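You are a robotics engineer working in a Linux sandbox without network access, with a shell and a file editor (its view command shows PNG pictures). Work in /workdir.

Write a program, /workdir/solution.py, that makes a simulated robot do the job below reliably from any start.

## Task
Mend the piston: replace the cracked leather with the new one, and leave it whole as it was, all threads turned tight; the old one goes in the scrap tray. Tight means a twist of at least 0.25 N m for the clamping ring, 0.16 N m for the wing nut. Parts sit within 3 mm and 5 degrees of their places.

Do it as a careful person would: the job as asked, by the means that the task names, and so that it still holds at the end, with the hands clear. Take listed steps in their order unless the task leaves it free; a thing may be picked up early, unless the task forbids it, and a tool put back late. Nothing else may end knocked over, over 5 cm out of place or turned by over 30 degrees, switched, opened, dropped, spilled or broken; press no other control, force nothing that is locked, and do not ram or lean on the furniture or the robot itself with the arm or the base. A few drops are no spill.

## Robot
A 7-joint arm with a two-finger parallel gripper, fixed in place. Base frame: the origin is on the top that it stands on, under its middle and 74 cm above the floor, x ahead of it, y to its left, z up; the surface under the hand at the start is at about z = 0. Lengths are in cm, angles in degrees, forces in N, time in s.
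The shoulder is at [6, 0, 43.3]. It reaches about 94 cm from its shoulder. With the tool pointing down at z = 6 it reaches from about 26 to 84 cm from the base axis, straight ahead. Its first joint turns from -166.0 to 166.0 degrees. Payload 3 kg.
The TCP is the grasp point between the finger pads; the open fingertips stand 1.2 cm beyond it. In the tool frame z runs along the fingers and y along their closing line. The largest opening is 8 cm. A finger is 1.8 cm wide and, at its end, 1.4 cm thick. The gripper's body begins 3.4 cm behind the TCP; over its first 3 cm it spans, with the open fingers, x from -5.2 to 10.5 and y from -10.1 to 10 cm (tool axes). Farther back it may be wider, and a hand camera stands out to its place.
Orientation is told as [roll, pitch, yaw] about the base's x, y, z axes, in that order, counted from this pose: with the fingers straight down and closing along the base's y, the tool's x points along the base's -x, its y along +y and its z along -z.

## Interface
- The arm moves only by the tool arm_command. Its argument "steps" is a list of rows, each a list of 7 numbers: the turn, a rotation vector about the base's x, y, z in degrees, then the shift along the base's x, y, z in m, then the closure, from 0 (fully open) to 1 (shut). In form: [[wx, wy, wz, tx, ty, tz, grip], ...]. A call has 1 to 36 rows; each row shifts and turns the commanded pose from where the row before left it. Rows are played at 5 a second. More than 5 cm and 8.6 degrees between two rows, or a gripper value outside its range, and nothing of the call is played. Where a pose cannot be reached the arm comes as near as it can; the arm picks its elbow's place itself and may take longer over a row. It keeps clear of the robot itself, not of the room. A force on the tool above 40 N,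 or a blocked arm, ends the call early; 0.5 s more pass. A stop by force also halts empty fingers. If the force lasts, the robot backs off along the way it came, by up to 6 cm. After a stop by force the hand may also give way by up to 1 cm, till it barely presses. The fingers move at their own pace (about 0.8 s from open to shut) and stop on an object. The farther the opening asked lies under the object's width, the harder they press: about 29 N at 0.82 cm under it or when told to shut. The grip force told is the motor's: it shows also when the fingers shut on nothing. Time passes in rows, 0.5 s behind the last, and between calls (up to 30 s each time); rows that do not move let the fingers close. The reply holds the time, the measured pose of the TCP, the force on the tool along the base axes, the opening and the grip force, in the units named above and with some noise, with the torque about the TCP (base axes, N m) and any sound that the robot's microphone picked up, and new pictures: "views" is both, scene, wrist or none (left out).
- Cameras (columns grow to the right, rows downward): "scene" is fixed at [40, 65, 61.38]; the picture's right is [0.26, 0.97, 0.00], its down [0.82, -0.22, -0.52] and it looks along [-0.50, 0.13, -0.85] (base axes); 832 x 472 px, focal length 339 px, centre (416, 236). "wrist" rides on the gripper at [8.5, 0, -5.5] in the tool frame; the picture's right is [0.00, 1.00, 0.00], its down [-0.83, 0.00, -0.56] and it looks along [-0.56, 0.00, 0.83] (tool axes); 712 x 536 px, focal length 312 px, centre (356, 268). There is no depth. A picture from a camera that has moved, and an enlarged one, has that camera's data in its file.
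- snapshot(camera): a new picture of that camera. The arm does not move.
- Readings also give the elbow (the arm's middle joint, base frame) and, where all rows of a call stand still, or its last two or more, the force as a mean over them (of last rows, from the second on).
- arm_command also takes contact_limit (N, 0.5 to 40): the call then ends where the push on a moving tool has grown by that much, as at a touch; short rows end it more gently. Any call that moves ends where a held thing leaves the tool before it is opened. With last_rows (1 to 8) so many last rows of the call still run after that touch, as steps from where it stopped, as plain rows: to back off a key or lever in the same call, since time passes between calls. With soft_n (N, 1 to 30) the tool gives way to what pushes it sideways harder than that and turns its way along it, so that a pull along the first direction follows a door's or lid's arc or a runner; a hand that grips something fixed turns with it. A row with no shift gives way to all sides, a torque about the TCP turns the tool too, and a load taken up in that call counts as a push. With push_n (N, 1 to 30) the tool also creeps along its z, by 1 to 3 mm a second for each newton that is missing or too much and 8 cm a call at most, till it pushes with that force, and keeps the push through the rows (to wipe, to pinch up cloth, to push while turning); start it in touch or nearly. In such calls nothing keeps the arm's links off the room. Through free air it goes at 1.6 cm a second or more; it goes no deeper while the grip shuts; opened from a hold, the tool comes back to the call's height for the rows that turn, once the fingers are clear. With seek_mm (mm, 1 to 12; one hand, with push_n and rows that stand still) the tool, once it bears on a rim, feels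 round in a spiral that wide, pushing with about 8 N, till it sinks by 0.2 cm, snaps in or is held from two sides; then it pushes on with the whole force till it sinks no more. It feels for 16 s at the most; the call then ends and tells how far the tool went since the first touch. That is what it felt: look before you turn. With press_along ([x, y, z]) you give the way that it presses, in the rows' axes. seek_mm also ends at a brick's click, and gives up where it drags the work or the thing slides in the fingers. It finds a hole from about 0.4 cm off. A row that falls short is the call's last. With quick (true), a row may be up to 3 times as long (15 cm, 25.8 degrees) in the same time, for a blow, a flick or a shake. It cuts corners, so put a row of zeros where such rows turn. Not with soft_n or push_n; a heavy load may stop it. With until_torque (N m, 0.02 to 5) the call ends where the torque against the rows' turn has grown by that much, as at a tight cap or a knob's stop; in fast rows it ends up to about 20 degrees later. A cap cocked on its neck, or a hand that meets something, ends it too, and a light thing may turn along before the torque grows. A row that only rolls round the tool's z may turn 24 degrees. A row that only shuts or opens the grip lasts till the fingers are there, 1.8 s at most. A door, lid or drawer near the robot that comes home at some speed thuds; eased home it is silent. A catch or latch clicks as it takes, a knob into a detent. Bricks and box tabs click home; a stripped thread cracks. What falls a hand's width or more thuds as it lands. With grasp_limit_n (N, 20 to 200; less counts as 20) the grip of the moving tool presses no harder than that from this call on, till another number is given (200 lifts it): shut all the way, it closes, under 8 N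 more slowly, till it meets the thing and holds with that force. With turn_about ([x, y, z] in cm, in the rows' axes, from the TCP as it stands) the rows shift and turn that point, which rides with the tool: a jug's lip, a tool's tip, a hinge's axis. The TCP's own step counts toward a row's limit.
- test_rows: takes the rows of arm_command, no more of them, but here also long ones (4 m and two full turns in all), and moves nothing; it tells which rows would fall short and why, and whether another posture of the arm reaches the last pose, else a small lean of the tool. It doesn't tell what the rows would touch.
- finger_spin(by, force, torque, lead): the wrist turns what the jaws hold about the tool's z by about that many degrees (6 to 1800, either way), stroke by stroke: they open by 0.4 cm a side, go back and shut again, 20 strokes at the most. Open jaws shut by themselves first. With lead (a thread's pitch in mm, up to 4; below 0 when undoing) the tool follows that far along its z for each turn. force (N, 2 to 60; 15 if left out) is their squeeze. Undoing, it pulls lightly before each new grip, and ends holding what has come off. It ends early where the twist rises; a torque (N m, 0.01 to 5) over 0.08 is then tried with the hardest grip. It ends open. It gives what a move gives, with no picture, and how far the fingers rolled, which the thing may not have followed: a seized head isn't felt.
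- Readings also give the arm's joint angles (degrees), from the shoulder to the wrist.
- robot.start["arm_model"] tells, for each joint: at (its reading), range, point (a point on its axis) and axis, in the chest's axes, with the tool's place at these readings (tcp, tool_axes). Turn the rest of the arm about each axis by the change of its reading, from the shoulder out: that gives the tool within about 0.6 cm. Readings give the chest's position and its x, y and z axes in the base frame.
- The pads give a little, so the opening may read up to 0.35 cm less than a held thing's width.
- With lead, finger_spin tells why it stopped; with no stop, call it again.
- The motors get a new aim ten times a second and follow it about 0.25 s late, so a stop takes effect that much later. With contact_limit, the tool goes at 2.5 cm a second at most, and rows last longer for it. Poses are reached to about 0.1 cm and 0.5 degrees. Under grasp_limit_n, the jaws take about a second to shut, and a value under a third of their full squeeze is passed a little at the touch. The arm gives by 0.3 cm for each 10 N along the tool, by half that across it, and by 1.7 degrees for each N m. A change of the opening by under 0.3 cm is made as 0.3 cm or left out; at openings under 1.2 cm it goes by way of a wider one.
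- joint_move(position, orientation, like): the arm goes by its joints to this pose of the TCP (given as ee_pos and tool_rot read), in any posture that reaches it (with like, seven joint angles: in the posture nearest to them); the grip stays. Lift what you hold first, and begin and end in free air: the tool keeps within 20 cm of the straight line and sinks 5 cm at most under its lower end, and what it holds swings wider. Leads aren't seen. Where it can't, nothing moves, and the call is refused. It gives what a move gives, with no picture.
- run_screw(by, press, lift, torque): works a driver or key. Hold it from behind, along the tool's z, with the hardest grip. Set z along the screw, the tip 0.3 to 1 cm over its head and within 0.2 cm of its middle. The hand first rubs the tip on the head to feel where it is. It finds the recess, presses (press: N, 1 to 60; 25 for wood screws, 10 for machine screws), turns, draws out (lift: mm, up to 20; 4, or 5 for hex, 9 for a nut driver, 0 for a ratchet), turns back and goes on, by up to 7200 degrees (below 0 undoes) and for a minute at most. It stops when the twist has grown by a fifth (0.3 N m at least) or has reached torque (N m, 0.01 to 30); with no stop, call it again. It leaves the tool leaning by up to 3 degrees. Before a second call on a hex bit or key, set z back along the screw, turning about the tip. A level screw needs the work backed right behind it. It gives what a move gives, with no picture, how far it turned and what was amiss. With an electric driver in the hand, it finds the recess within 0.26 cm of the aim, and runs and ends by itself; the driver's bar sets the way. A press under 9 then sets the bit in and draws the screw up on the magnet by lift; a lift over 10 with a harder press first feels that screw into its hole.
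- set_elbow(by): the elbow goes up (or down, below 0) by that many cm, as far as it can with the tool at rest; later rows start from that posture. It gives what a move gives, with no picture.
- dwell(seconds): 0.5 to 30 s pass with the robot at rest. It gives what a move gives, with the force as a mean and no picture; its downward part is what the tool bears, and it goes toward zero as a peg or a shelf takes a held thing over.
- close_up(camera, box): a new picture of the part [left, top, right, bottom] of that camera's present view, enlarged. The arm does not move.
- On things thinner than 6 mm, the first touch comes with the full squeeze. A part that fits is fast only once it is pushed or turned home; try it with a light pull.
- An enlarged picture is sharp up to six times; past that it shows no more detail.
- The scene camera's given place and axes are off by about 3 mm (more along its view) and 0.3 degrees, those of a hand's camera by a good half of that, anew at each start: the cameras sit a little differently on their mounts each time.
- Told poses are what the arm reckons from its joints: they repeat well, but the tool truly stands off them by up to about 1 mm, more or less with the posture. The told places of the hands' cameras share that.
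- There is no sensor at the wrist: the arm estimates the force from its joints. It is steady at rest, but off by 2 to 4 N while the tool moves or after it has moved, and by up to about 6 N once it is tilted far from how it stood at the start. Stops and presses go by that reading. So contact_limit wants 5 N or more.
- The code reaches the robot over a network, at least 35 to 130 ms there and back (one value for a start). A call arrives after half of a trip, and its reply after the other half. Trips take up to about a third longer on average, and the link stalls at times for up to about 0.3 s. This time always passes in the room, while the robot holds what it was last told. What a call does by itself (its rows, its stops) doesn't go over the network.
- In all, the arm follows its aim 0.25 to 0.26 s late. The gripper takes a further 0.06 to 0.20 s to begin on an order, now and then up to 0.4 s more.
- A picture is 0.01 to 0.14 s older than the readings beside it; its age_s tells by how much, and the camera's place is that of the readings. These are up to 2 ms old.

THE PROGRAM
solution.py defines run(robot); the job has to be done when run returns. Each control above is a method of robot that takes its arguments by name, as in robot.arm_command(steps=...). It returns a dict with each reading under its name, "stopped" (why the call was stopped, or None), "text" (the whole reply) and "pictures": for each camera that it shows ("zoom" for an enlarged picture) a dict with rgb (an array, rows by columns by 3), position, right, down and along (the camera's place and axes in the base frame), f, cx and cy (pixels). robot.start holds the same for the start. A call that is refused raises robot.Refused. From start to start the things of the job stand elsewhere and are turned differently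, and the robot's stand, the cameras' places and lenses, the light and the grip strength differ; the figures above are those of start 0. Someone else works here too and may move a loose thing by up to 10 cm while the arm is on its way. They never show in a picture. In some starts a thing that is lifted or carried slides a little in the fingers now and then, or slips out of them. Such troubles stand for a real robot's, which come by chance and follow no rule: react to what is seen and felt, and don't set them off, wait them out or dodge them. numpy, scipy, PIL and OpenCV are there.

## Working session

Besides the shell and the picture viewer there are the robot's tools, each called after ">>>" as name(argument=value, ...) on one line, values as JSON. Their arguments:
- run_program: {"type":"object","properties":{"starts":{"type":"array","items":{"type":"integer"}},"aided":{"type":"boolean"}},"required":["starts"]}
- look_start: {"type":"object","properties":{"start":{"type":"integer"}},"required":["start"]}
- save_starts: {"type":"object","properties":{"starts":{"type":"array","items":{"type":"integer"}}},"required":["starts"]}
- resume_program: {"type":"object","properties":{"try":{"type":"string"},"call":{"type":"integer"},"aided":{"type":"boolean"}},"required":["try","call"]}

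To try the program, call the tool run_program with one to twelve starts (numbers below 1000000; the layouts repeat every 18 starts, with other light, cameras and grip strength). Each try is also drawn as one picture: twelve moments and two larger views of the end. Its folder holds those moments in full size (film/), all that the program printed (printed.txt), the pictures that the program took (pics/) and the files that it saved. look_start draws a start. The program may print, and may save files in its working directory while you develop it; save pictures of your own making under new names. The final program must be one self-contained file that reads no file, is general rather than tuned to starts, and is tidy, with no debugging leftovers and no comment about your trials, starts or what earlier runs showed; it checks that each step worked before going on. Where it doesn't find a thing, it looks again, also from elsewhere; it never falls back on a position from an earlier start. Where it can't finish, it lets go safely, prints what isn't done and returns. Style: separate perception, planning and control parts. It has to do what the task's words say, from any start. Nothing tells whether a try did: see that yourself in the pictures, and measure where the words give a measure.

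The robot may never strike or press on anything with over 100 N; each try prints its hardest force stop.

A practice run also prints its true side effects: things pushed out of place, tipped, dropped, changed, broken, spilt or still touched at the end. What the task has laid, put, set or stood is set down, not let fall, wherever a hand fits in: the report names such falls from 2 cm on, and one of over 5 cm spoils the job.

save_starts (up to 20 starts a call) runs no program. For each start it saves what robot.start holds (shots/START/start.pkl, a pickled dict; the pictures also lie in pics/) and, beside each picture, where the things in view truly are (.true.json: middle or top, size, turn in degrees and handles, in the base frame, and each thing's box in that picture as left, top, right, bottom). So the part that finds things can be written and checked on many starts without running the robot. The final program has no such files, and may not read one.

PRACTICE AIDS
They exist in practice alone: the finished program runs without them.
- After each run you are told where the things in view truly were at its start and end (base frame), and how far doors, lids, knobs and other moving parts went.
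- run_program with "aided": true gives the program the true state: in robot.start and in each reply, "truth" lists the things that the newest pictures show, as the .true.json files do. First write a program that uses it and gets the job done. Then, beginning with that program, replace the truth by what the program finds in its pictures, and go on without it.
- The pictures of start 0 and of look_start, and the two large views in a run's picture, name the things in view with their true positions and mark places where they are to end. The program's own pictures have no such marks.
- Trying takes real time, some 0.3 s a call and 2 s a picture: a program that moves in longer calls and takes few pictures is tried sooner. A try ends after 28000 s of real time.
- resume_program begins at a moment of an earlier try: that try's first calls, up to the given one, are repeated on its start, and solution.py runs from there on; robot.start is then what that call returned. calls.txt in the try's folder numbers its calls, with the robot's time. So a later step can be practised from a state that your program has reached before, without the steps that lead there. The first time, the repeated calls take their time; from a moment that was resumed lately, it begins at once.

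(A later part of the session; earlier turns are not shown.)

View /workdir/pics/show.png

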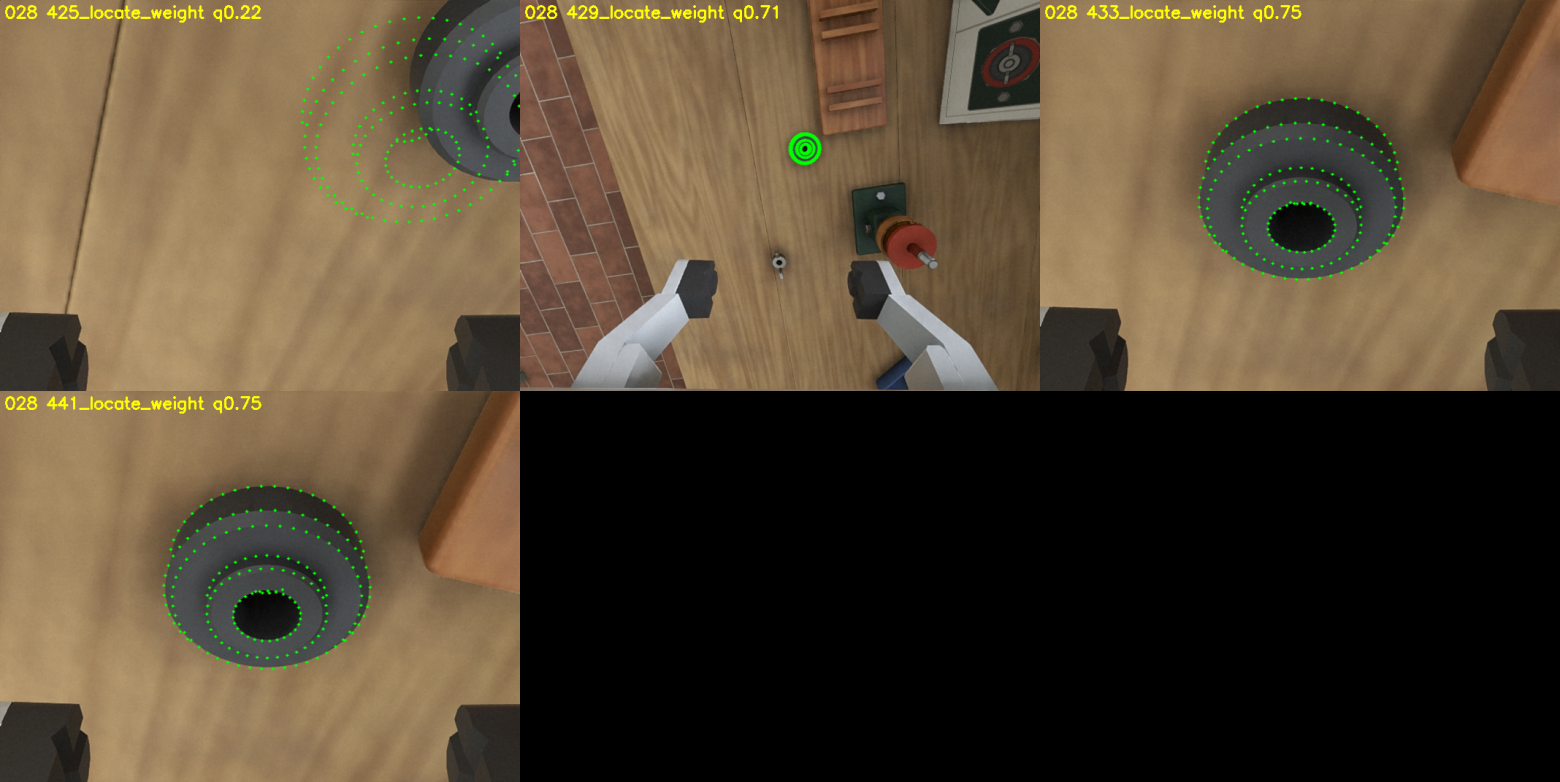

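```bash
cd /workdir && wc -l src/*.py dev/hook.py && cat build.sh && cat src/a_head.py src/b_perception.py
```

```text
   80 src/a_head.py
  287 src/b_perception.py
  143 src/c_parts.py
  204 src/d_planning.py
  182 src/e_control.py
  496 src/f_job.py
   78 dev/hook.py
 1470 total
#!/bin/bash
cd /workdir; cat src/[a-z]_*.py > solution.py
[ "$1" = final ] || cat dev/hook.py >> solution.py
python3 -c "import solution" && wc -l solution.py
"""Mends the pump piston: strips it, scraps the cracked leather and rebuilds it on the new one.

Lengths are in cm, angles in degrees, forces in N and twists in N m. The tool's orientation is a
heading (about the vertical) and a tilt (the hand's body leans toward the heading).
"""
import contextlib
import copy
import itertools
import math
from dataclasses import dataclass, replace

import cv2
import numpy as np
from scipy import ndimage
from scipy.optimize import least_squares
from scipy.spatial.transform import Rotation

UP = np.array([0.0, 0.0, 1.0])
FINGERS_DOWN = np.diag([-1.0, 1.0, -1.0])
FULL_OPENING = 8.0


def turn(vector):
    """The rotation matrix of a rotation vector in degrees."""
    return Rotation.from_rotvec(vector, degrees=True).as_matrix()


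def tool_axes(heading, tilt):
    return turn(heading * UP) @ turn([0.0, tilt, 0.0]) @ FINGERS_DOWN


def direction(heading):
    return turn(heading * UP)[:, 0]


def at_height(point, z):
    return np.array([point[0], point[1], z], float)


def apart(a, b):
    """The distance between two points as seen from above."""
    return math.hypot(a[0] - b[0], a[1] - b[1])


def grid(*axes):
    return np.stack(np.meshgrid(*axes, indexing="ij"), -1).astype(float)


def span(reach, step):
    count = round(reach / step)
    return np.arange(-count, count + 1) * step


@dataclass(frozen=True)
class Pose:
    position: np.ndarray
    axes: np.ndarray

    @staticmethod
    def upright(position, yaw=0.0):
        return Pose(np.array(position, float), turn(yaw * UP))

    @property
    def yaw(self):
        return math.degrees(math.atan2(self.axes[1, 0], self.axes[0, 0]))

    @property
    def lean(self):
        return math.degrees(math.acos(np.clip(self.axes[2, 2], -1.0, 1.0)))

    def outward(self, points):
        return points @ self.axes.T + self.position

    def inward(self, points):
        return (points - self.position) @ self.axes

    def nudged(self, change):
        """This pose after a shift (first three numbers) and a turn (last three)."""
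        return Pose(self.position + change[:3], turn(change[3:]) @ self.axes)


# ----------------------------------------------------------------------------------------------
# Perception
# ----------------------------------------------------------------------------------------------

# A colour is (log red/green, log blue/green, log green), counted from that of the table's wood.
# Each class is one or more boxes of such values, given by their lowest and highest corners.
WOOD = ((-0.07, -0.14, -1.2), (0.08, 0.10, 0.7))
WARM = ((-0.08, -0.50, -1.5), (0.45, 0.19, 0.8))
GREY = ((-0.32, 0.17, -1.2), (-0.09, 0.50, 1.2))
DARK_GREY = ((-0.36, 0.20, -1.3), (-0.10, 0.55, -0.15))
BLACK = ((-0.34, 0.18, -2.6), (-0.08, 0.55, -0.6))
RED = ((0.32, -0.08, -1.5), (0.90, 0.36, -0.2))
TAN = ((0.08, -0.40, -1.0), (0.36, -0.04, 0.3))
GLARE = ((-0.32, -0.22, 0.25), (-0.12, 0.40, 1.2))
BRASS = ((-0.20, -1.20, -2.2), (0.28, -0.22, 1.1)) + GLARE
GREEN = ((-0.80, 0.00, -1.6), (-0.36, 0.42, -0.1))
BLUE = ((-1.00, 0.55, -1.5), (-0.28, 1.10, 0.4))
WOOD_FROM_WHITE = np.array([0.20, -0.32])
EDGE_WEIGHTS = np.array([2.0, 2.0, 1.0], np.float32)
NO_SHIFT = np.zeros((1, 3))


def likeness(colours, boxes):
    """1 for colours inside the class, falling to 0 just outside it."""
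    outside = [(np.maximum(low - colours, colours - high) / (0.06, 0.06, 0.25)).max(-1)
               for low, high in np.reshape(boxes, (-1, 2, 3))]
    return np.clip(1.0 - np.min(outside, 0), 0.0, 1.0)


class Picture:
    """A picture of the hand camera, with the tool's pose at that moment."""

    def __init__(self, shot, tool, opening, mount, wood=None):
        self.focal, self.centre = shot["f"], np.array([shot["cx"], shot["cy"]]) - 0.5
        self.tool = tool
        self.mount = mount
        axes = np.column_stack([shot["right"], shot["down"], shot["along"]])
        self._camera_in_tool = Pose(tool.inward(np.array(shot["position"])), tool.axes.T @ axes)
        level = np.log(cv2.GaussianBlur(shot["rgb"].astype(np.float32), (0, 0), 0.8) + 6.0)
        red, green, blue = np.moveaxis(level, -1, 0)
        self.colour = np.stack([red - green, blue - green, green], -1)
        self.open_view = self._beside_hand(opening)
        self.wood = self._wood_colour(wood)
        self.colour -= self.wood
        self._blurred = {}

    def camera(self, mount=None):
        """The camera's pose; the mount is the shift and turn by which it sits off its told place."""
        local = self._camera_in_tool.nudged(self.mount if mount is None else mount)
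        return Pose(self.tool.outward(local.position), self.tool.axes @ local.axes)

    def project(self, points, mount=None):
        local = self.camera(mount).inward(points)
        return self.centre + self.focal * local[..., :2] / np.maximum(local[..., 2:], 0.1)

    def on_plane(self, pixels, z):
        camera = self.camera()
        flat = (np.asarray(pixels, float) - self.centre) / self.focal
        rays = np.concatenate([flat, np.ones_like(flat[..., :1])], -1) @ camera.axes.T
        return camera.position + rays * (z - camera.position[2]) / np.minimum(rays[..., 2:], -0.05)

    def scale(self, point):
        """Pixels to the cm at a point."""
        return self.focal / max(self.camera().inward(point)[2], 3.0)

    def shows(self, pixels):
        return self.sample(self.open_view, pixels, border=cv2.BORDER_CONSTANT) > 0.99

    def hull(self, points):
        """True where the picture shows the space that the points enclose."""
        mask = np.zeros(self.colour.shape[:2], np.uint8)
        return cv2.fillConvexPoly(mask, cv2.convexHull(self.project(points).astype(np.int32)), 1) > 0

    def without(self, points):
        """This picture with the space that the points enclose counted as hidden."""
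        other = copy.copy(self)
        other.open_view = self.open_view * ~self.hull(points)
        return other

    def edge_image(self, blur):
        blur = max(round(blur * 2) / 2, 0.5)
        if blur not in self._blurred:
            self._blurred[blur] = cv2.GaussianBlur(self.colour * EDGE_WEIGHTS, (0, 0), blur)
        return self._blurred[blur]

    @staticmethod
    def sample(image, pixels, border=cv2.BORDER_REPLICATE):
        flat = np.clip(pixels, -9.0, 9999.0).astype(np.float32).reshape(-1, 2)
        padded = np.pad(flat, ((0, 1024 - len(flat) % 1024), (0, 0))).reshape(-1, 1024, 2)
        values = cv2.remap(image, padded, None, cv2.INTER_LINEAR, borderMode=border)
        return values.reshape(-1, *image.shape[2:])[:len(flat)].reshape(*pixels.shape[:-1], *image.shape[2:])

    def _beside_hand(self, opening):
        """1 where neither a finger nor the palm is in the picture."""
        inner = opening / 2 - 0.05
        finger = np.array([(x, inner + out, z) for x in (-1.1, 1.1)
                           for out, z in ((0.0, 1.35), (1.7, 1.35), (0.0, -4.0), (3.3, -4.0))])
        palm = grid([-2.0, 1.7], [-9.0, 9.0], [-3.3, -5.0]).reshape(-1, 3)
        hand = [self.hull(self.tool.outward(corners)) for corners in (finger, finger * (1, -1, 1), palm)]
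        return (~np.any(hand, 0)).astype(np.float32)

    def _wood_colour(self, known):
        """The table's colour: the commonest one near that known, or near what the white fingers suggest."""
        pixels = self.colour[::4, ::4].reshape(-1, 3)
        seen = self.open_view[::4, ::4].ravel() > 0
        if known is None:
            finger = self.colour[470:500, np.r_[60:100, 612:652]].reshape(-1, 3)
            known = np.median(finger, 0) + (*WOOD_FROM_WHITE, -0.2)
        wood = np.array(known)
        for reach in (0.09, 0.06, 0.04):
            near = seen & (np.abs(pixels[:, :2] - wood[:2]) < (reach, 1.4 * reach)).all(1)
            if near.mean() < 0.03:
                break
            wood = np.median(pixels[near], 0)
        return wood


class Shape:
    """A thing as the camera sees it: its edges, its coloured faces and the solid that hides them.

    A body is a profile of (radius, height) corners. It is swept round the z axis, or, where a
    thickness is given, it stands as two flat wings in the x-z plane.
    """

    CELL = 0.02

    def __init__(self, bodies, faces):
        self.bodies, self.faces = bodies, faces
        edges = [self._wing_edges(*body) if body[1] else self._rims(body[0]) for body in bodies]
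        self.points, self.tangents = (np.concatenate(parts) for parts in zip(*edges))
        self.face_points = [self.circle(radius, z, 24)[0] for radius, z, _ in faces]
        self.radius, self.height = np.concatenate([profile for profile, _ in bodies]).max(0)
        self.middle = UP * (self.points[:, 2].min() + self.height) / 2
        self.winged = any(thickness for _, thickness in bodies)
        self._sections = [self._section(profile) for profile, _ in bodies]

    def raised(self, height):
        return Shape([([(r, z + height) for r, z in profile], thickness) for profile, thickness in self.bodies],
                     [(radius, z + height, colour) for radius, z, colour in self.faces])

    def surrounded(self, colour):
        """This shape, lying on a surface of that colour."""
        return Shape(self.bodies, self.faces + [(self.radius + 0.8, 0.0, colour)])

    def __add__(self, other):
        return Shape(self.bodies + other.bodies, self.faces + other.faces)

    def hides(self, points, eye):
        """Which of the points the solid hides from the eye (both in the shape's frame)."""
        rays = eye - points
        rays /= np.linalg.norm(rays, axis=1, keepdims=True)
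        probes = points[:, None] + rays[:, None] * np.geomspace(0.1, 8.0, 40)[:, None]
        hidden = np.zeros(len(points), bool)
        for (_, thickness), section in zip(self.bodies, self._sections):
            radius = np.abs(probes[..., 0]) if thickness else np.hypot(probes[..., 0], probes[..., 1])
            row = np.clip(probes[..., 2] / self.CELL, 0, section.shape[0] - 1).astype(int)
            column = np.clip(radius / self.CELL, 0, section.shape[1] - 1).astype(int)
            inside = section[row, column]
            hidden |= (inside & (np.abs(probes[..., 1]) < thickness / 2) if thickness else inside).any(1)
        return hidden

    def _section(self, profile):
        corners = np.round(np.array(profile) / self.CELL).astype(np.int32)
        section = np.zeros(corners.max(0)[::-1] + 3, np.uint8)
        cv2.fillPoly(section, [corners], 1)
        return ndimage.binary_erosion(section)

    @staticmethod
    def circle(radius, z, count):
        angle = (np.arange(count) + 0.5) * 2 * np.pi / count
        cos, sin, zero = np.cos(angle), np.sin(angle), np.zeros(count)
        return np.stack([radius * cos, radius * sin, zero + z], 1), np.stack([-sin, cos, zero], 1)

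    def _rims(self, profile):
        circles = [self.circle(r, z, round(16 + 16 * r)) for r, z in profile if r > 0]
        return tuple(np.concatenate(parts) for parts in zip(*circles))

    @staticmethod
    def _wing_edges(profile, thickness):
        points, tangents = [], []
        for (a, b), side, face in itertools.product(zip(profile, profile[1:]), (-1, 1), (-0.5, 0.5)):
            start, end = (np.array([side * r, face * thickness, z]) for r, z in (a, b))
            points += [start + (end - start) * share for share in (0.125, 0.375, 0.625, 0.875)]
            tangents += [(end - start) / np.linalg.norm(end - start)] * 4
        return np.array(points), np.array(tangents)


def outline(picture, shape, pose):
    """The shape's edge points that face the camera, and the edges' normals in the picture."""
    seen = ~shape.hides(shape.points, pose.inward(picture.camera().position))
    points, tangents = shape.points[seen], shape.tangents[seen]
    along = picture.project(pose.outward(points + 0.01 * tangents)) - picture.project(pose.outward(points))
    along /= np.linalg.norm(along, axis=1, keepdims=True) + 1e-9
    return points, along[:, ::-1] * (1, -1)


def colour_match(picture, shape, pose, shifts=NO_SHIFT):
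    """For each shift of the pose, how well the shape's faces have their colours (0 to 1)."""
    eye, shares = pose.inward(picture.camera().position), []
    for points, (_, _, colour) in zip(shape.face_points, shape.faces):
        points = points[~shape.hides(points, eye)]
        if len(points) > 3:
            pixels = picture.project(pose.outward(points) + shifts[:, None])
            shown = picture.shows(pixels)
            alike = likeness(picture.sample(picture.colour, pixels), colour) * shown
            shares.append(alike.sum(1) / np.maximum(shown.sum(1), 0.6 * len(points)))
    return np.mean(shares, 0) if shares else np.zeros(len(shifts))


def edge_match(picture, shape, pose, shifts, tolerance):
    """For each shift of the pose, how well the picture has edges where the shape has (0 to 1)."""
    points, normals = outline(picture, shape, pose)
    reach = max(tolerance * picture.scale(pose.outward(shape.middle)), 1.0)
    image = picture.edge_image(0.5 * reach)
    pixels = picture.project(pose.outward(points) + shifts[:, None])
    step = np.linalg.norm(picture.sample(image, pixels + reach * normals)
                          - picture.sample(image, pixels - reach * normals), axis=-1)
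    shown = picture.shows(pixels)
    return (step / (step + 0.25) * shown).sum(1) / np.maximum(shown.sum(1), 0.6 * len(points))


def best_pose(picture, shape, poses, shifts, tolerance):
    """The best of the poses, each tried with each shift."""
    shifts = shifts.reshape(-1, 3)
    scores = np.array([edge_match(picture, shape, pose, shifts, tolerance)
                       + 0.3 * colour_match(picture, shape, pose, shifts) for pose in poses])
    pose, shift = np.unravel_index(scores.argmax(), scores.shape)
    return Pose(poses[pose].position + shifts[shift], poses[pose].axes)


def nearby_edges(picture, shape, pose, reach):
    """Pairs the shape's edge points with the picture's edges within reach (cm) of them.

    Gives the points, their normals, the pixels found and the share of points that found one.
    """
    points, normals = outline(picture, shape, pose)
    pixels = picture.project(pose.outward(points))
    shown = picture.shows(pixels)
    points, normals, pixels = points[shown], normals[shown], pixels[shown]
    scale = picture.scale(pose.outward(shape.middle))
    offsets = span(max(reach * scale, 1.0) + 1.0, 0.5)
    line = picture.sample(picture.edge_image(0.015 * scale),
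                          pixels[:, None] + offsets[:, None] * normals[:, None])
    slope = np.linalg.norm(line[:, 2:] - line[:, :-2], axis=-1)
    peak = (slope[:, 1:-1] > slope[:, :-2]) & (slope[:, 1:-1] >= slope[:, 2:]) & (slope[:, 1:-1] > 0.025)
    offsets = offsets[2:-2]
    merit = peak * np.sqrt(slope[:, 1:-1]) * (1.0 - 0.5 * (offsets / offsets[-1]) ** 2)
    found = peak.any(1)
    pixels = pixels + offsets[merit.argmax(1), None] * normals
    return points[found], normals[found], pixels[found], found.sum() / max(len(found), 0.5 * len(shown), 1)


def solve(pairings, pose, freedom, mount_freedom=np.zeros(6)):
    """The pose and the camera mount that best lay paired edge points on their pixels.

    The freedoms tell how far each of the six numbers is likely to be off; 0 keeps one as it is.
    """
    spread = np.concatenate([freedom, mount_freedom])
    free = spread > 0
    mount = pairings[0][0].mount

    def unpack(values):
        change = np.zeros(12)
        change[free] = values * spread[free]
        return pose.nudged(change[:6]), mount + change[6:]

    def misses(values, robust):
        moved, moved_mount = unpack(values)
        gaps = np.concatenate([((picture.project(moved.outward(points), moved_mount) - pixels) * normals).sum(1)
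                               / picture.scale(pose.outward(points.mean(0))) / 0.025
                               for picture, (points, normals, pixels, _) in pairings])
        return np.concatenate([0.5 * (np.sign(gaps) * np.sqrt(np.log1p(gaps ** 2)) if robust else gaps), values])

    values = np.zeros(free.sum())
    for robust in (False, True):
        values = least_squares(misses, values, args=(robust,), max_nfev=12).x
    return unpack(values)


def refine(picture, shape, pose, freedom):
    for reach in (0.13, 0.08, 0.05):
        edges = nearby_edges(picture, shape, pose, reach)
        if len(edges[0]) > 10:
            pose = solve([(picture, edges)], pose, freedom)[0]
    return pose
```

```bash
cd /workdir && cat src/c_parts.py
```

```text
def leather_cup(colour):
    profile = [(0.85, 0.0), (2.55, 0.0), (2.9, 0.45), (2.9, 1.74), (2.65, 1.74), (2.55, 0.42), (0.85, 0.42)]
    return Shape([(profile, 0)], [(1.2, 0.42, colour), (1.9, 0.42, colour), (2.77, 1.74, colour)])


OLD_LEATHER_SHAPE = leather_cup(BLACK)
NEW_LEATHER_SHAPE = leather_cup(TAN)
RING_SHAPE = Shape([([(0.85, 0.0), (2.44, 0.0), (2.38, 2.8), (0.83, 2.8)], 0)],
                   [(1.05, 2.8, BRASS), (2.15, 2.8, BRASS)])
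RUBBER_SHAPE = Shape([([(0.67, 0.0), (2.82, 0.0), (2.82, 0.5), (0.67, 0.5)], 0)],
                     [(1.0, 0.5, RED), (2.45, 0.5, RED)])
WEIGHT_SHAPE = Shape([([(0.67, 0.0), (2.12, 0.0), (2.12, 0.88), (1.92, 1.1), (1.22, 1.1), (1.19, 1.47),
                        (0.67, 1.5)], 0)], [(0.9, 1.5, DARK_GREY), (1.7, 1.12, DARK_GREY)])
NUT_SHAPE = Shape([([(0.53, 0.0), (1.05, 0.0), (1.05, 1.22), (0.53, 1.22)], 0),
                   ([(1.0, 0.4), (1.96, 0.75), (2.48, 1.75), (2.15, 2.4), (1.45, 2.22), (1.0, 1.27)], 0.48)],
                  [(0.78, 1.22, GREY)])
ROD_SHAPE = Shape([([(0.0, 7.7), (0.6, 7.7), (0.6, 11.8), (0.47, 11.8), (0.47, 13.4), (0.0, 13.4)], 0)], [])
STACK = ROD_SHAPE + RUBBER_SHAPE.raised(9.2) + WEIGHT_SHAPE.raised(9.7) + NUT_SHAPE.raised(11.8)
PISTON = STACK + Shape([([(0.0, 6.0), (2.9, 6.0), (2.9, 7.7), (0.0, 7.7)], 0)], [(3.8, 0.9, GREEN), (9.0, 0.0, WOOD)])
TRAY_HALF = np.array([6.5, 5.5])
TRAY_HEIGHT, TRAY_FLOOR = 2.5, 0.4
PISTON_HEIGHT = 14.2
PISTON_HULL = np.concatenate([Shape.circle(r, z, 16)[0] for r, z in ((7.5, 0.0), (3.6, PISTON_HEIGHT))])
STACK_HULL = np.concatenate([Shape.circle(r, z, 16)[0] for r, z in ((3.0, 6.0), (2.5, PISTON_HEIGHT))])


def fit_quality(picture, shape, pose):
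    """0 to 1: high only where both the edges and the colours are those of the shape."""
    edges = edge_match(picture, shape, pose, NO_SHIFT, 0.06)[0]
    return math.sqrt(edges * colour_match(picture, shape, pose)[0])


def locate(picture, shape, around, reach):
    """The likeliest upright pose of a shape within reach of a place (at its height), and its quality."""
    shifts = grid(span(reach, 0.3), span(reach, 0.3), [0.0])[:, :, 0]
    likely = colour_match(picture, shape, Pose.upright(around), shifts.reshape(-1, 3))
    likely = ndimage.gaussian_filter(likely.reshape(shifts.shape[:2]), 1.0)
    peaks = likely == ndimage.maximum_filter(likely, 7)
    found = []
    for shift in shifts[peaks][np.argsort(-likely[peaks])[:6]]:
        poses = [Pose.upright(around + shift, yaw) for yaw in (range(0, 180, 12) if shape.winged else [0])]
        pose = best_pose(picture, shape, poses, grid(span(0.9, 0.1), span(0.9, 0.1), [0.0]), 0.1)
        pose = refine(picture, shape, pose, [0.3, 0.3, 0, 0, 0, 6.0 * shape.winged])
        found.append((pose, fit_quality(picture, shape, pose)))
    return max(found, key=lambda item: item[1])


def locate_held(picture, shape, expected):
    """The pose of a part between the fingers, where it may have slid or swung, and its quality."""
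    closing, found = picture.tool.axes[:, 1], []
    for slide, swing in ((0.3, 5), (1.2, 20)):
        slides = grid(span(slide, 0.08), span(slide, 0.08)) @ np.array([np.cross(closing, UP), UP])
        poses = [expected.nudged(np.r_[0, 0, 0, angle * closing]) for angle in span(swing, 5)]
        found.append(refine(picture, shape, best_pose(picture, shape, poses, slides, 0.07), [0.3] * 3 + [2.0] * 3))
    pose = max(found, key=lambda pose: edge_match(picture, shape, pose, NO_SHIFT, 0.025)[0])
    return pose, fit_quality(picture, shape, pose)


def locate_on_rod(picture, shape, piston, heights):
    """The likeliest pose of a part on the piston's rod at one of the heights, and its quality."""
    poses = [Pose.upright(piston, yaw) for yaw in (range(0, 180, 6) if shape.winged else [0])]
    pose = best_pose(picture, shape, poses, grid([0.0], [0.0], heights), 0.08)
    pose = refine(picture, shape, pose, [0, 0, 0.3, 0, 0, 6.0 * shape.winged])
    return pose, fit_quality(picture, shape, pose)


def locate_tray(picture, around, reach):
    """The likeliest pose of the scrap tray and its quality: a rectangle that is blue from foot to rim."""
    cell = 0.3
    cells = at_height(around, 0) + grid(span(reach + 9, cell), span(reach + 9, cell), [0.0])[:, :, 0]
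    foot, rim = (picture.project(cells + z * UP) for z in (0.6, TRAY_HEIGHT))
    blue = np.minimum(*(likeness(picture.sample(picture.colour, pixels), BLUE) for pixels in (foot, rim)))
    votes = ((2 * blue - 1) * (picture.shows(foot) & picture.shows(rim))).astype(np.float32)
    near, found = grid(span(10.2, cell), span(10.2, cell), [0.0])[:, :, 0], []
    for yaw in range(0, 180, 3):
        beyond = (np.abs(Pose.upright(np.zeros(3), yaw).inward(near)[..., :2]) - TRAY_HALF).max(-1)
        inside, border = beyond < 0, (beyond >= 0) & (beyond < 1.2)
        kernel = (inside / inside.sum() - border / border.sum()).astype(np.float32) / 2
        score = cv2.filter2D(votes, -1, kernel, borderType=cv2.BORDER_CONSTANT)
        best = np.unravel_index(score.argmax(), score.shape)
        found.append((Pose.upright(cells[best], yaw), score[best]))
    return max(found, key=lambda item: item[1])


def calibrate(pictures, rough):
    """The piston's pose and the camera's mount, from close pictures taken at several headings."""
    pairings = []
    for picture in pictures:
        pose = best_pose(picture, STACK, [rough], grid(span(0.9, 0.06), span(0.9, 0.06), [0.0]), 0.05)
        pose = refine(picture, STACK, pose, [0.3, 0.3, 0.3, 0, 0, 3.0])
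        pairings.append((picture, nearby_edges(picture, STACK, pose, 0.05)))
    return solve(pairings, rough, [1.0, 1.0, 0.06, 0, 0, 5.0], np.full(6, 0.2))


class Survey:
    """What pictures from above tell of the piston's surroundings: bare table, and tall things.

    Space is clear wherever some picture looks through it onto the table or onto something low.
    """

    REACH, HEIGHT = 55, 30

    def __init__(self, pictures, piston):
        self.corner = at_height(piston, 0) - (self.REACH, self.REACH, 0)
        cells = at_height(piston, 0) + grid(span(self.REACH, 1), span(self.REACH, 1), np.arange(self.HEIGHT + 1))
        clear, covered = np.zeros((2, *cells.shape[:3]), bool)
        wood, sightings = np.zeros((2, *cells.shape[:2]))
        for picture in pictures:
            pixels = picture.project(cells)
            shown = picture.shows(pixels)
            tall = picture.sample(self._tall_things(picture, piston), pixels) > 0.5
            clear |= shown & ~tall
            covered |= shown & tall
            in_sight = (shown & ~tall)[:, :, 0]
            wood += in_sight * picture.sample(likeness(picture.colour, WOOD), pixels[:, :, 0])
            sightings += in_sight
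        footing = ndimage.binary_opening((covered & ~clear)[:, :, 0], iterations=1)
        footing = ndimage.binary_dilation(footing, iterations=1)
        self._to_tall = ndimage.distance_transform_edt(clear | ~footing[:, :, None]) - 0.5
        bare = ndimage.median_filter(wood > 0.6 * sightings, 3)
        self._to_not_bare = ndimage.distance_transform_edt(np.pad(bare, 1))[1:-1, 1:-1] - 0.5

    @staticmethod
    def _tall_things(picture, piston):
        low = (likeness(picture.colour, WARM + BLUE) > 0.5) | picture.hull(piston + PISTON_HULL)
        low = cv2.morphologyEx(low.astype(np.uint8), cv2.MORPH_CLOSE, np.ones((5, 5), np.uint8))
        _, labels, stats, _ = cv2.connectedComponentsWithStats(low)
        drawn_on_something = stats[labels, cv2.CC_STAT_AREA] < 0.03 * low.size
        return ((low == 0) | drawn_on_something).astype(np.float32)

    def _look_up(self, field, points):
        index = np.moveaxis((points - self.corner)[..., :field.ndim], -1, 0)
        return ndimage.map_coordinates(field, index, order=1, mode="nearest")

    def room(self, points):
        """The distance from each point to the nearest tall thing."""
        return np.hypot(self._look_up(self._to_tall, points).clip(0), (points[..., 2] - self.HEIGHT).clip(0))

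    def bare(self, points):
        """The radius of bare table round each point."""
        return self._look_up(self._to_not_bare, points)
```

```bash
cd /workdir && cat src/d_planning.py src/e_control.py
```

```text
# ----------------------------------------------------------------------------------------------
# Planning
# ----------------------------------------------------------------------------------------------

class Unfinished(Exception):
    """The job cannot go on."""


@dataclass(frozen=True)
class Stance:
    """Where a point that rides with the tool is to be, and how the tool is to be turned."""
    position: np.ndarray
    heading: float
    tilt: float

    def raised(self, height):
        return replace(self, position=self.position + height * UP)

    def at(self, z):
        return replace(self, position=at_height(self.position, z))

    def tool(self, point):
        axes = tool_axes(self.heading, self.tilt)
        return Pose(self.position - axes @ point, axes)

    def toward(self, other, share):
        return Stance(*(a + (b - a) * share for a, b in
                        ((self.position, other.position), (self.heading, other.heading), (self.tilt, other.tilt))))


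TCP = np.zeros(3)


class Kinematics:
    """The arm's joints, from the model that the robot gives."""

    def __init__(self, start):
        model = start["arm_model"]
        chest = Pose(np.array(start["chest position"]), np.array(start["chest axes"]).T)
        self.rest, self.limits = np.array(model["at"]), np.array(model["range"])
        self.points = chest.outward(np.array(model["point"]))
        self.axes = np.array(model["axis"]) @ chest.axes.T
        self.tool = Pose(chest.outward(np.array(model["tcp"])), chest.axes @ np.array(model["tool_axes"]).T)
        self.shoulder = self.points[0]

    def bearing(self, point):
        return math.degrees(math.atan2(point[1] - self.shoulder[1], point[0] - self.shoulder[0]))

    def forward(self, angles):
        """For each row of joint angles: the joints' points and axes, the TCP and the tool's axes."""
        rotation, shift = np.tile(np.eye(3), (len(angles), 1, 1)), np.zeros((len(angles), 3))
        points, axes = [], []
        for point, axis, change in zip(self.points, self.axes, (angles - self.rest).T):
            points.append(rotation @ point + shift)
            axes.append(rotation @ axis)
            joint = turn(axes[-1] * change[:, None])
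            rotation = joint @ rotation
            shift = np.einsum("nij,nj->ni", joint, shift - points[-1]) + points[-1]
        return np.stack(points, 1), np.stack(axes, 1), rotation @ self.tool.position + shift, rotation @ self.tool.axes

    def inverse(self, positions, tools, headings):
        """Joint angles with the elbow up, the joints' points, and how far each pose is missed."""
        angles = np.array([(bearing, 35.0, 0.0, 100.0, 0.0, 45.0, bearing - heading)
                           for bearing, heading in zip(map(self.bearing, positions), headings)])
        for _ in range(40):
            points, axes, tcp, tool = self.forward(angles)
            error = np.hstack([positions - tcp, 30 * Rotation.from_matrix(tools @ tool.swapaxes(1, 2)).as_rotvec()])
            jacobian = np.concatenate([np.cross(axes, tcp[:, None] - points), 30 * axes], -1)
            jacobian[:, 2] = 0.0
            change = np.linalg.solve(jacobian @ jacobian.swapaxes(1, 2) + 4 * np.eye(7), jacobian @ error[..., None])
            change = np.degrees(change[..., 0])
            angles += change / np.maximum(np.abs(change).max(1, keepdims=True) / 10, 1)
        return angles, points, np.linalg.norm(error, axis=1)


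class Planner:
    """Chooses stances and ways that the arm reaches and that keep clear of the things on the table.

    Things are upright cylinders (x, y, radius, height); the arm and the hand are balls (x, y, z, radius).
    """

    HAND = np.array([(0.0, y, -5.8, 2.6) for y in span(7.5, 2.5)] + [(0.0, y, -8.8, 3.2) for y in span(6, 3)]
                    + [(-3.2, y, -6.0, 2.2) for y in span(2, 2)] + [(4.5, 0, -6.2, 2.2), (8.3, 0, -6.3, 2.9)]
                    + [(0.0, 0.0, -13.5, 5.2), (0.0, 0.0, -19.0, 5.5), (0.0, 0.0, -24.0, 5.5)])
    STRAIGHTEST_ELBOW = 30.0
    EASY_JOINTS = {3: (42.0, 155.0), 4: (-80.0, 80.0), 5: (-10.0, 150.0)}

    def __init__(self, kinematics):
        self.kinematics = kinematics
        self.survey = None
        self.things = {}

    def note(self, name, position, radius, height):
        self.things[name] = np.array([[position[0], position[1], radius, height]])

    def note_piston(self, position):
        self.note("piston", position, 3.0, PISTON_HEIGHT)
        self.note("piston's foot", position, 6.5, 1.6)

    def note_tray(self, tray):
        rim = [(x, y, 0.0) for x in span(6.4, 0.8) for y in (-5.4, 5.4)]
        rim += [(x, y, 0.0) for x in (-6.4, 6.4) for y in span(4.8, 0.8)]
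        self.things["tray"] = np.array([(x, y, 0.15, TRAY_HEIGHT) for x, y, _ in tray.outward(np.array(rim))])

    def forget(self, name):
        self.things.pop(name, None)

    def headings(self, position, step):
        """The headings that the wrist allows there."""
        low, high = self.kinematics.bearing(position) - self.kinematics.limits[6, ::-1]
        return np.arange(low + 10, high - 10, step)

    def half_turn(self, position, yaw):
        """The heading, as near along this yaw as the wrist allows, that leaves room for half a turn to the left."""
        low, high = self.headings(position, 1)[[0, -1]] - (0, 180)
        return float(np.clip(yaw + 180 * round(((low + high) / 2 - yaw) / 180), low, high))

    def _gaps(self, balls, ignore):
        gaps = np.full(balls.shape[:-1], 50.0) if self.survey is None else self.survey.room(balls[..., :3])
        for name, cylinders in self.things.items():
            if name not in ignore:
                beside = np.linalg.norm(balls[..., None, :2] - cylinders[:, :2], axis=-1) - cylinders[:, 2]
                above = balls[..., None, 2] - cylinders[:, 3]
                gap = np.hypot(beside.clip(0), above.clip(0)) + np.maximum(beside, above).clip(max=0)
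                gaps = np.minimum(gaps, gap.min(-1))
        return gaps - balls[..., 3]

    def assess(self, stances, point, opening, ignore=(), load=0.0):
        """For each stance the least gap to any thing, and the strain on the joints (infinite out of reach)."""
        tools = [stance.tool(point) for stance in stances]
        positions, axes = np.array([tool.position for tool in tools]), np.array([tool.axes for tool in tools])
        angles, joints, missed = self.kinematics.inverse(positions, axes, [stance.heading for stance in stances])
        fingers = [(0.0, side * (opening / 2 + out), z, radius) for side in (-1, 1)
                   for out, z, radius in ((0.7, 0.4, 0.9), (0.9, -1.0, 1.1), (1.3, -2.5, 1.4))]
        hand = np.vstack([self.HAND, fingers + ([(*point, load)] if load else [])])
        hand = np.dstack([positions[:, None] + hand[:, :3] @ axes.swapaxes(1, 2), np.tile(hand[:, 3], (len(tools), 1))])
        forearm = np.stack([joints[:, 4] + share * (joints[:, 3] - joints[:, 4]) for share in np.linspace(0, 1, 8)], 1)
        forearm = np.dstack([forearm, np.full(forearm.shape[:2], 6.5)])
        gaps = self._gaps(np.hstack([hand, forearm]), ignore).min(1)
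        low, high = self.kinematics.limits.T
        spare = np.minimum(angles - low, high - angles).min(1)
        strain = (1 - spare / 20).clip(0) + sum(np.abs(angles[:, joint] - angles[:, joint].clip(*easy)) / 15
                                                for joint, easy in self.EASY_JOINTS.items())
        reached = (missed < 0.1) & (spare > 0) & (angles[:, 3] > self.STRAIGHTEST_ELBOW)
        return gaps, np.where(reached, strain, np.inf)

    def choose(self, stances, point, opening, ignore=(), costs=0.0, enough=3.0):
        """The stance with the most room and the least strain and cost; None if none has room."""
        gaps, strain = self.assess(stances, point, opening, ignore)
        merit = np.where(gaps > -0.2, np.minimum(gaps, enough), -np.inf) - strain - costs
        return stances[merit.argmax()] if np.isfinite(merit.max()) else None

    def tilted_stroke(self, position, tilt, point, arc):
        """The middle heading of the best arc for turning the tilted hand about the piston."""
        headings = self.headings(position, 5)
        stances = [Stance(position, heading, tilt) for heading in headings]
        gaps, strain = self.assess(stances, point, FULL_OPENING, ("piston",))
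        merit = np.minimum(gaps, 5.0) - strain.clip(max=50)
        merit = ndimage.minimum_filter1d(merit, round(arc / 5) + 1, mode="constant", cval=-99)
        return headings[(merit - 0.004 * np.abs(headings - self.kinematics.bearing(position))).argmax()]

    def within_easy_reach(self, place):
        shoulder = self.kinematics.shoulder
        reach = np.clip(apart(place, shoulder), 36.0, 66.0)
        return at_height(shoulder + reach * direction(self.kinematics.bearing(place)), place[2])

    def _crossings(self, start, goal):
        """Ways across, the lowest first: straight, or with the hand upright while it turns."""
        lowest = max(start.position[2], goal.position[2])
        for z in [lowest] + [z for z in (7.0, 11.0, 15.0, 18.0, 22.0, 27.0, 33.0) if z > lowest + 1]:
            ends = [start.at(z), goal.at(z)]
            yield ends
            yield [ends[0], *(Stance(self.within_easy_reach(end.position), end.heading, 0.0) for end in ends), ends[1]]

    def way(self, start, goal, point, opening, load):
        """The stances that lead to the goal: up, across where there is room and no added strain, and down."""
        tried, end_gaps = [], None
        for corners in self._crossings(start, goal):
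            stances = [a.toward(b, share) for a, b in zip(corners, corners[1:])
                       for share in np.linspace(0, 1, 24 // (len(corners) - 1))]
            gaps, strain = self.assess(stances, point, opening, load=load)
            end_gaps = gaps[[0, -1]] if end_gaps is None else end_gaps
            leeway = np.linspace(0, 12, len(stances))
            wanted = np.minimum(np.minimum(end_gaps[0] + leeway, end_gaps[1] + leeway[::-1]) - 0.3, 2.0)
            strain = strain.clip(max=10)
            fault = (wanted - gaps).clip(0).max() + max(strain.max() - strain[[0, -1]].max() - 0.5, 0)
            tried.append((fault, corners + [goal]))
            if not fault:
                break
        return min(tried, key=lambda item: item[0])[1]

    def parking_places(self, piston):
        """Places on the bare table with room round them for the hand, the best first."""
        places = at_height(piston, 0) + grid(span(36, 1.5), span(36, 1.5), [0.0]).reshape(-1, 3)
        reach = np.linalg.norm((places - self.kinematics.shoulder)[:, :2], axis=1)
        beside_things = self._gaps(np.c_[places, np.zeros(len(places))], ())
        beside_tall = self.survey.room(places + 10 * UP)
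        from_piston = np.linalg.norm(places - at_height(piston, 0), axis=1)
        usable = (self.survey.bare(places) > 5) & (beside_things > 5) & (reach > 30) & (reach < 68)
        cost = (np.abs(from_piston - 17) + 2 * (8 - beside_things).clip(0) + 2 * (9 - self.survey.bare(places)).clip(0)
                + (22 - beside_tall).clip(0) + 0.5 * (np.abs(reach - 48) - 8).clip(0))
        return places[usable][np.argsort(cost[usable])]


# ----------------------------------------------------------------------------------------------
# Control
# ----------------------------------------------------------------------------------------------

class Setback(Exception):
    """A step went wrong in a way that allows another attempt."""


class Slipped(Setback):
    """The held part has left the fingers."""


class Arm:
    """Moves the tool and the fingers, and keeps track of the pose that the robot has been told."""

    def __init__(self, robot, kinematics):
        self.robot, self.reading = robot, robot.start
        self.closure = float(np.clip(1 - self.opening / FULL_OPENING, 0, 1))
        self.held_width = None
        self.kinematics = kinematics
        self._aim_at_tool()

    @property
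    def tool(self):
        axes = Rotation.from_euler("xyz", self.reading["tool_rot"], degrees=True).as_matrix() @ FINGERS_DOWN
        return Pose(np.array(self.reading["ee_pos"], float), axes)

    @property
    def opening(self):
        return self.reading["gripper_width"]

    @property
    def twist(self):
        """The twist about the vertical with which the work resists being screwed down."""
        return self.reading["moment"][2]

    def stance(self, point=TCP):
        return Stance(self.aim.outward(point), self.heading, self.tilt)

    def _aim_at_tool(self):
        self.aim = self.tool
        near_heading = self.kinematics.bearing(self.aim.position) - self.reading["joint angles"][6]
        _, closing, fingers = self.aim.axes.T
        heading = math.degrees(math.atan2(-closing[0], closing[1]))
        self.heading = heading + 360 * round((near_heading - heading) / 360)
        self.tilt = math.degrees(math.atan2(-fingers @ direction(heading), -fingers[2]))

    def _play(self, rows, **options):
        self.reading = self.robot.arm_command(steps=[[*map(float, row), self.closure] for row in rows], **options)
        short = any(key.startswith("out of reach") for key in self.reading)
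        return self.reading["stopped"] or ("the pose is out of reach" if short else None)

    def _check_hold(self, stop):
        if self.held_width and ("left the tool" in (stop or "") or self.opening < 0.6 * self.held_width):
            self.held_width = None
            raise Slipped("the part slipped from the fingers")

    def move(self, goal, point=TCP, step=3.0, rate=8.0, **options):
        """Goes straight to a stance, by so many cm and degrees a row. Tells why it stopped early, if it did."""
        start, origin = self.stance(point), self.aim
        angle = math.hypot(goal.heading - start.heading, goal.tilt - start.tilt)
        length = np.linalg.norm(goal.position - start.position)
        count = max(math.ceil(max(length / step, angle / rate)), 1)
        tools = [origin] + [start.toward(goal, share).tool(point) for share in np.linspace(0, 1, count + 1)]
        rows = [(*Rotation.from_matrix(b.axes @ a.axes.T).as_rotvec(degrees=True), *(b.position - a.position) / 100)
                for a, b in zip(tools, tools[1:])]
        stop = None
        while rows and not stop:
            stop, rows = self._play(rows[:36], **options), rows[36:]
        if not stop:
            self.aim, self.heading, self.tilt = tools[-1], goal.heading, goal.tilt
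        elif "line" in stop and angle < 0.5:
            way = (goal.position - start.position) / length
            self.aim = Pose(origin.position + way * ((self.tool.position - origin.position) @ way), tools[-1].axes)
        else:
            self._aim_at_tool()
        self._check_hold(stop)
        return stop

    def move_freely(self, goal, point=TCP, **options):
        """A move through free air, which also corrects what is known of the commanded pose."""
        stop = self.move(goal, point, **options)
        tool = self.tool
        miss = np.r_[tool.position - self.aim.position,
                     Rotation.from_matrix(tool.axes @ self.aim.axes.T).as_rotvec(degrees=True)]
        if stop or np.linalg.norm(miss[:3]) > 1.5 or np.linalg.norm(miss[3:]) > 5:
            self._aim_at_tool()
            raise Setback(f"the arm was held up: {stop or 'it did not get there'}")
        self.aim = self.aim.nudged(0.5 * miss)

    def lower(self, z, point=TCP, step=0.5, beyond=0.0):
        """Brings the point down to that height or so much beyond, slowly at the end, or until it touches.

        The force reading jumps at times, so a touch that comes early only counts when it is felt twice.
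        Tells the point's height at the end.
        """
        touch = math.inf
        while True:
            slow = self.stance(point).position[2] < z + 0.7
            goal = self.stance(point).at(z - beyond if slow else z + 0.5)
            stop = self.move(goal, point, step=0.08 if slow else step, contact_limit=6)
            height = self.tool.outward(point)[2]
            if (slow and not stop) or (stop and (height < z + 0.1 or height > touch - 0.15)):
                return height
            if stop:
                touch, step = height, 0.15

    def rise(self, height):
        """Goes up, and stops where something holds it back."""
        if self.move(self.stance().raised(height), step=0.5, contact_limit=12):
            raise Setback("something held the hand back as it rose")

    @property
    def wound_up(self):
        """Whether the elbow has wandered far round from its usual place."""
        return abs(self.reading["joint angles"][2]) > 70

    def unwind(self):
        tool = self.tool
        usual = self.kinematics.inverse(tool.position[None], tool.axes[None], [self.heading])[0][0]
        self.reading = self.robot.joint_move(position=self.reading["ee_pos"], orientation=self.reading["tool_rot"],
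                                             like=usual.tolist())
        self._aim_at_tool()

    def feel_for_hole(self):
        stop = self._play([(0,) * 6] * 3, push_n=6, seek_mm=3, press_along=[0, 0, -1])
        self._aim_at_tool()
        self._check_hold(stop)

    def open(self, width=FULL_OPENING):
        self.held_width = None
        self.closure = float(np.clip(1 - width / FULL_OPENING, 0, 1))
        self._work_fingers()

    def grip(self, width):
        """Shuts the fingers. Tells whether they hold something of that width."""
        self.closure = 1.0
        self._work_fingers()
        self.held_width = self.opening if abs(self.opening - width) < 0.35 else None
        return self.held_width is not None

    def _work_fingers(self):
        if self._play([(0,) * 6]):
            self._aim_at_tool()

    def comes_up(self):
        """Pulls lightly at what is gripped. Tells whether it is free; if not, the pull is let off again."""
        start, height = self.stance(), self.tool.position[2]
        self.move(start.raised(0.4))
        if self.tool.position[2] - height > 0.22:
            return True
        self.move(start)
        return False


class Eye:
    """Takes pictures with the hand camera."""

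    def __init__(self, robot, arm):
        self.robot, self.arm = robot, arm
        self.mount = np.zeros(6)
        self.first = Picture(robot.start["pictures"]["wrist"], arm.tool, arm.opening, self.mount)
        self.wood = self.first.wood

    def _picture(self, shot):
        return Picture(shot, self.arm.tool, self.arm.opening, self.mount, self.wood)

    def wide(self):
        picture = self._picture(self.robot.snapshot(camera="wrist")["pictures"]["wrist"])
        self.wood = picture.wood
        return picture

    def close(self, point, radius):
        """An enlarged picture of what lies within the radius of a point."""
        frame = np.array(self.first.colour.shape[1::-1])
        seen_from_first = self.first.tool.outward(self.arm.tool.inward(point))
        half = frame / 2 * np.clip(2 * radius * self.first.scale(seen_from_first) / frame[1], 1 / 6, 1)
        centre = np.clip(self.first.project(seen_from_first), half, frame - half)
        box = [int(side) for side in (*(centre - half), *(centre + half))]
        return self._picture(self.robot.close_up(camera="wrist", box=box)["pictures"]["zoom"])
```

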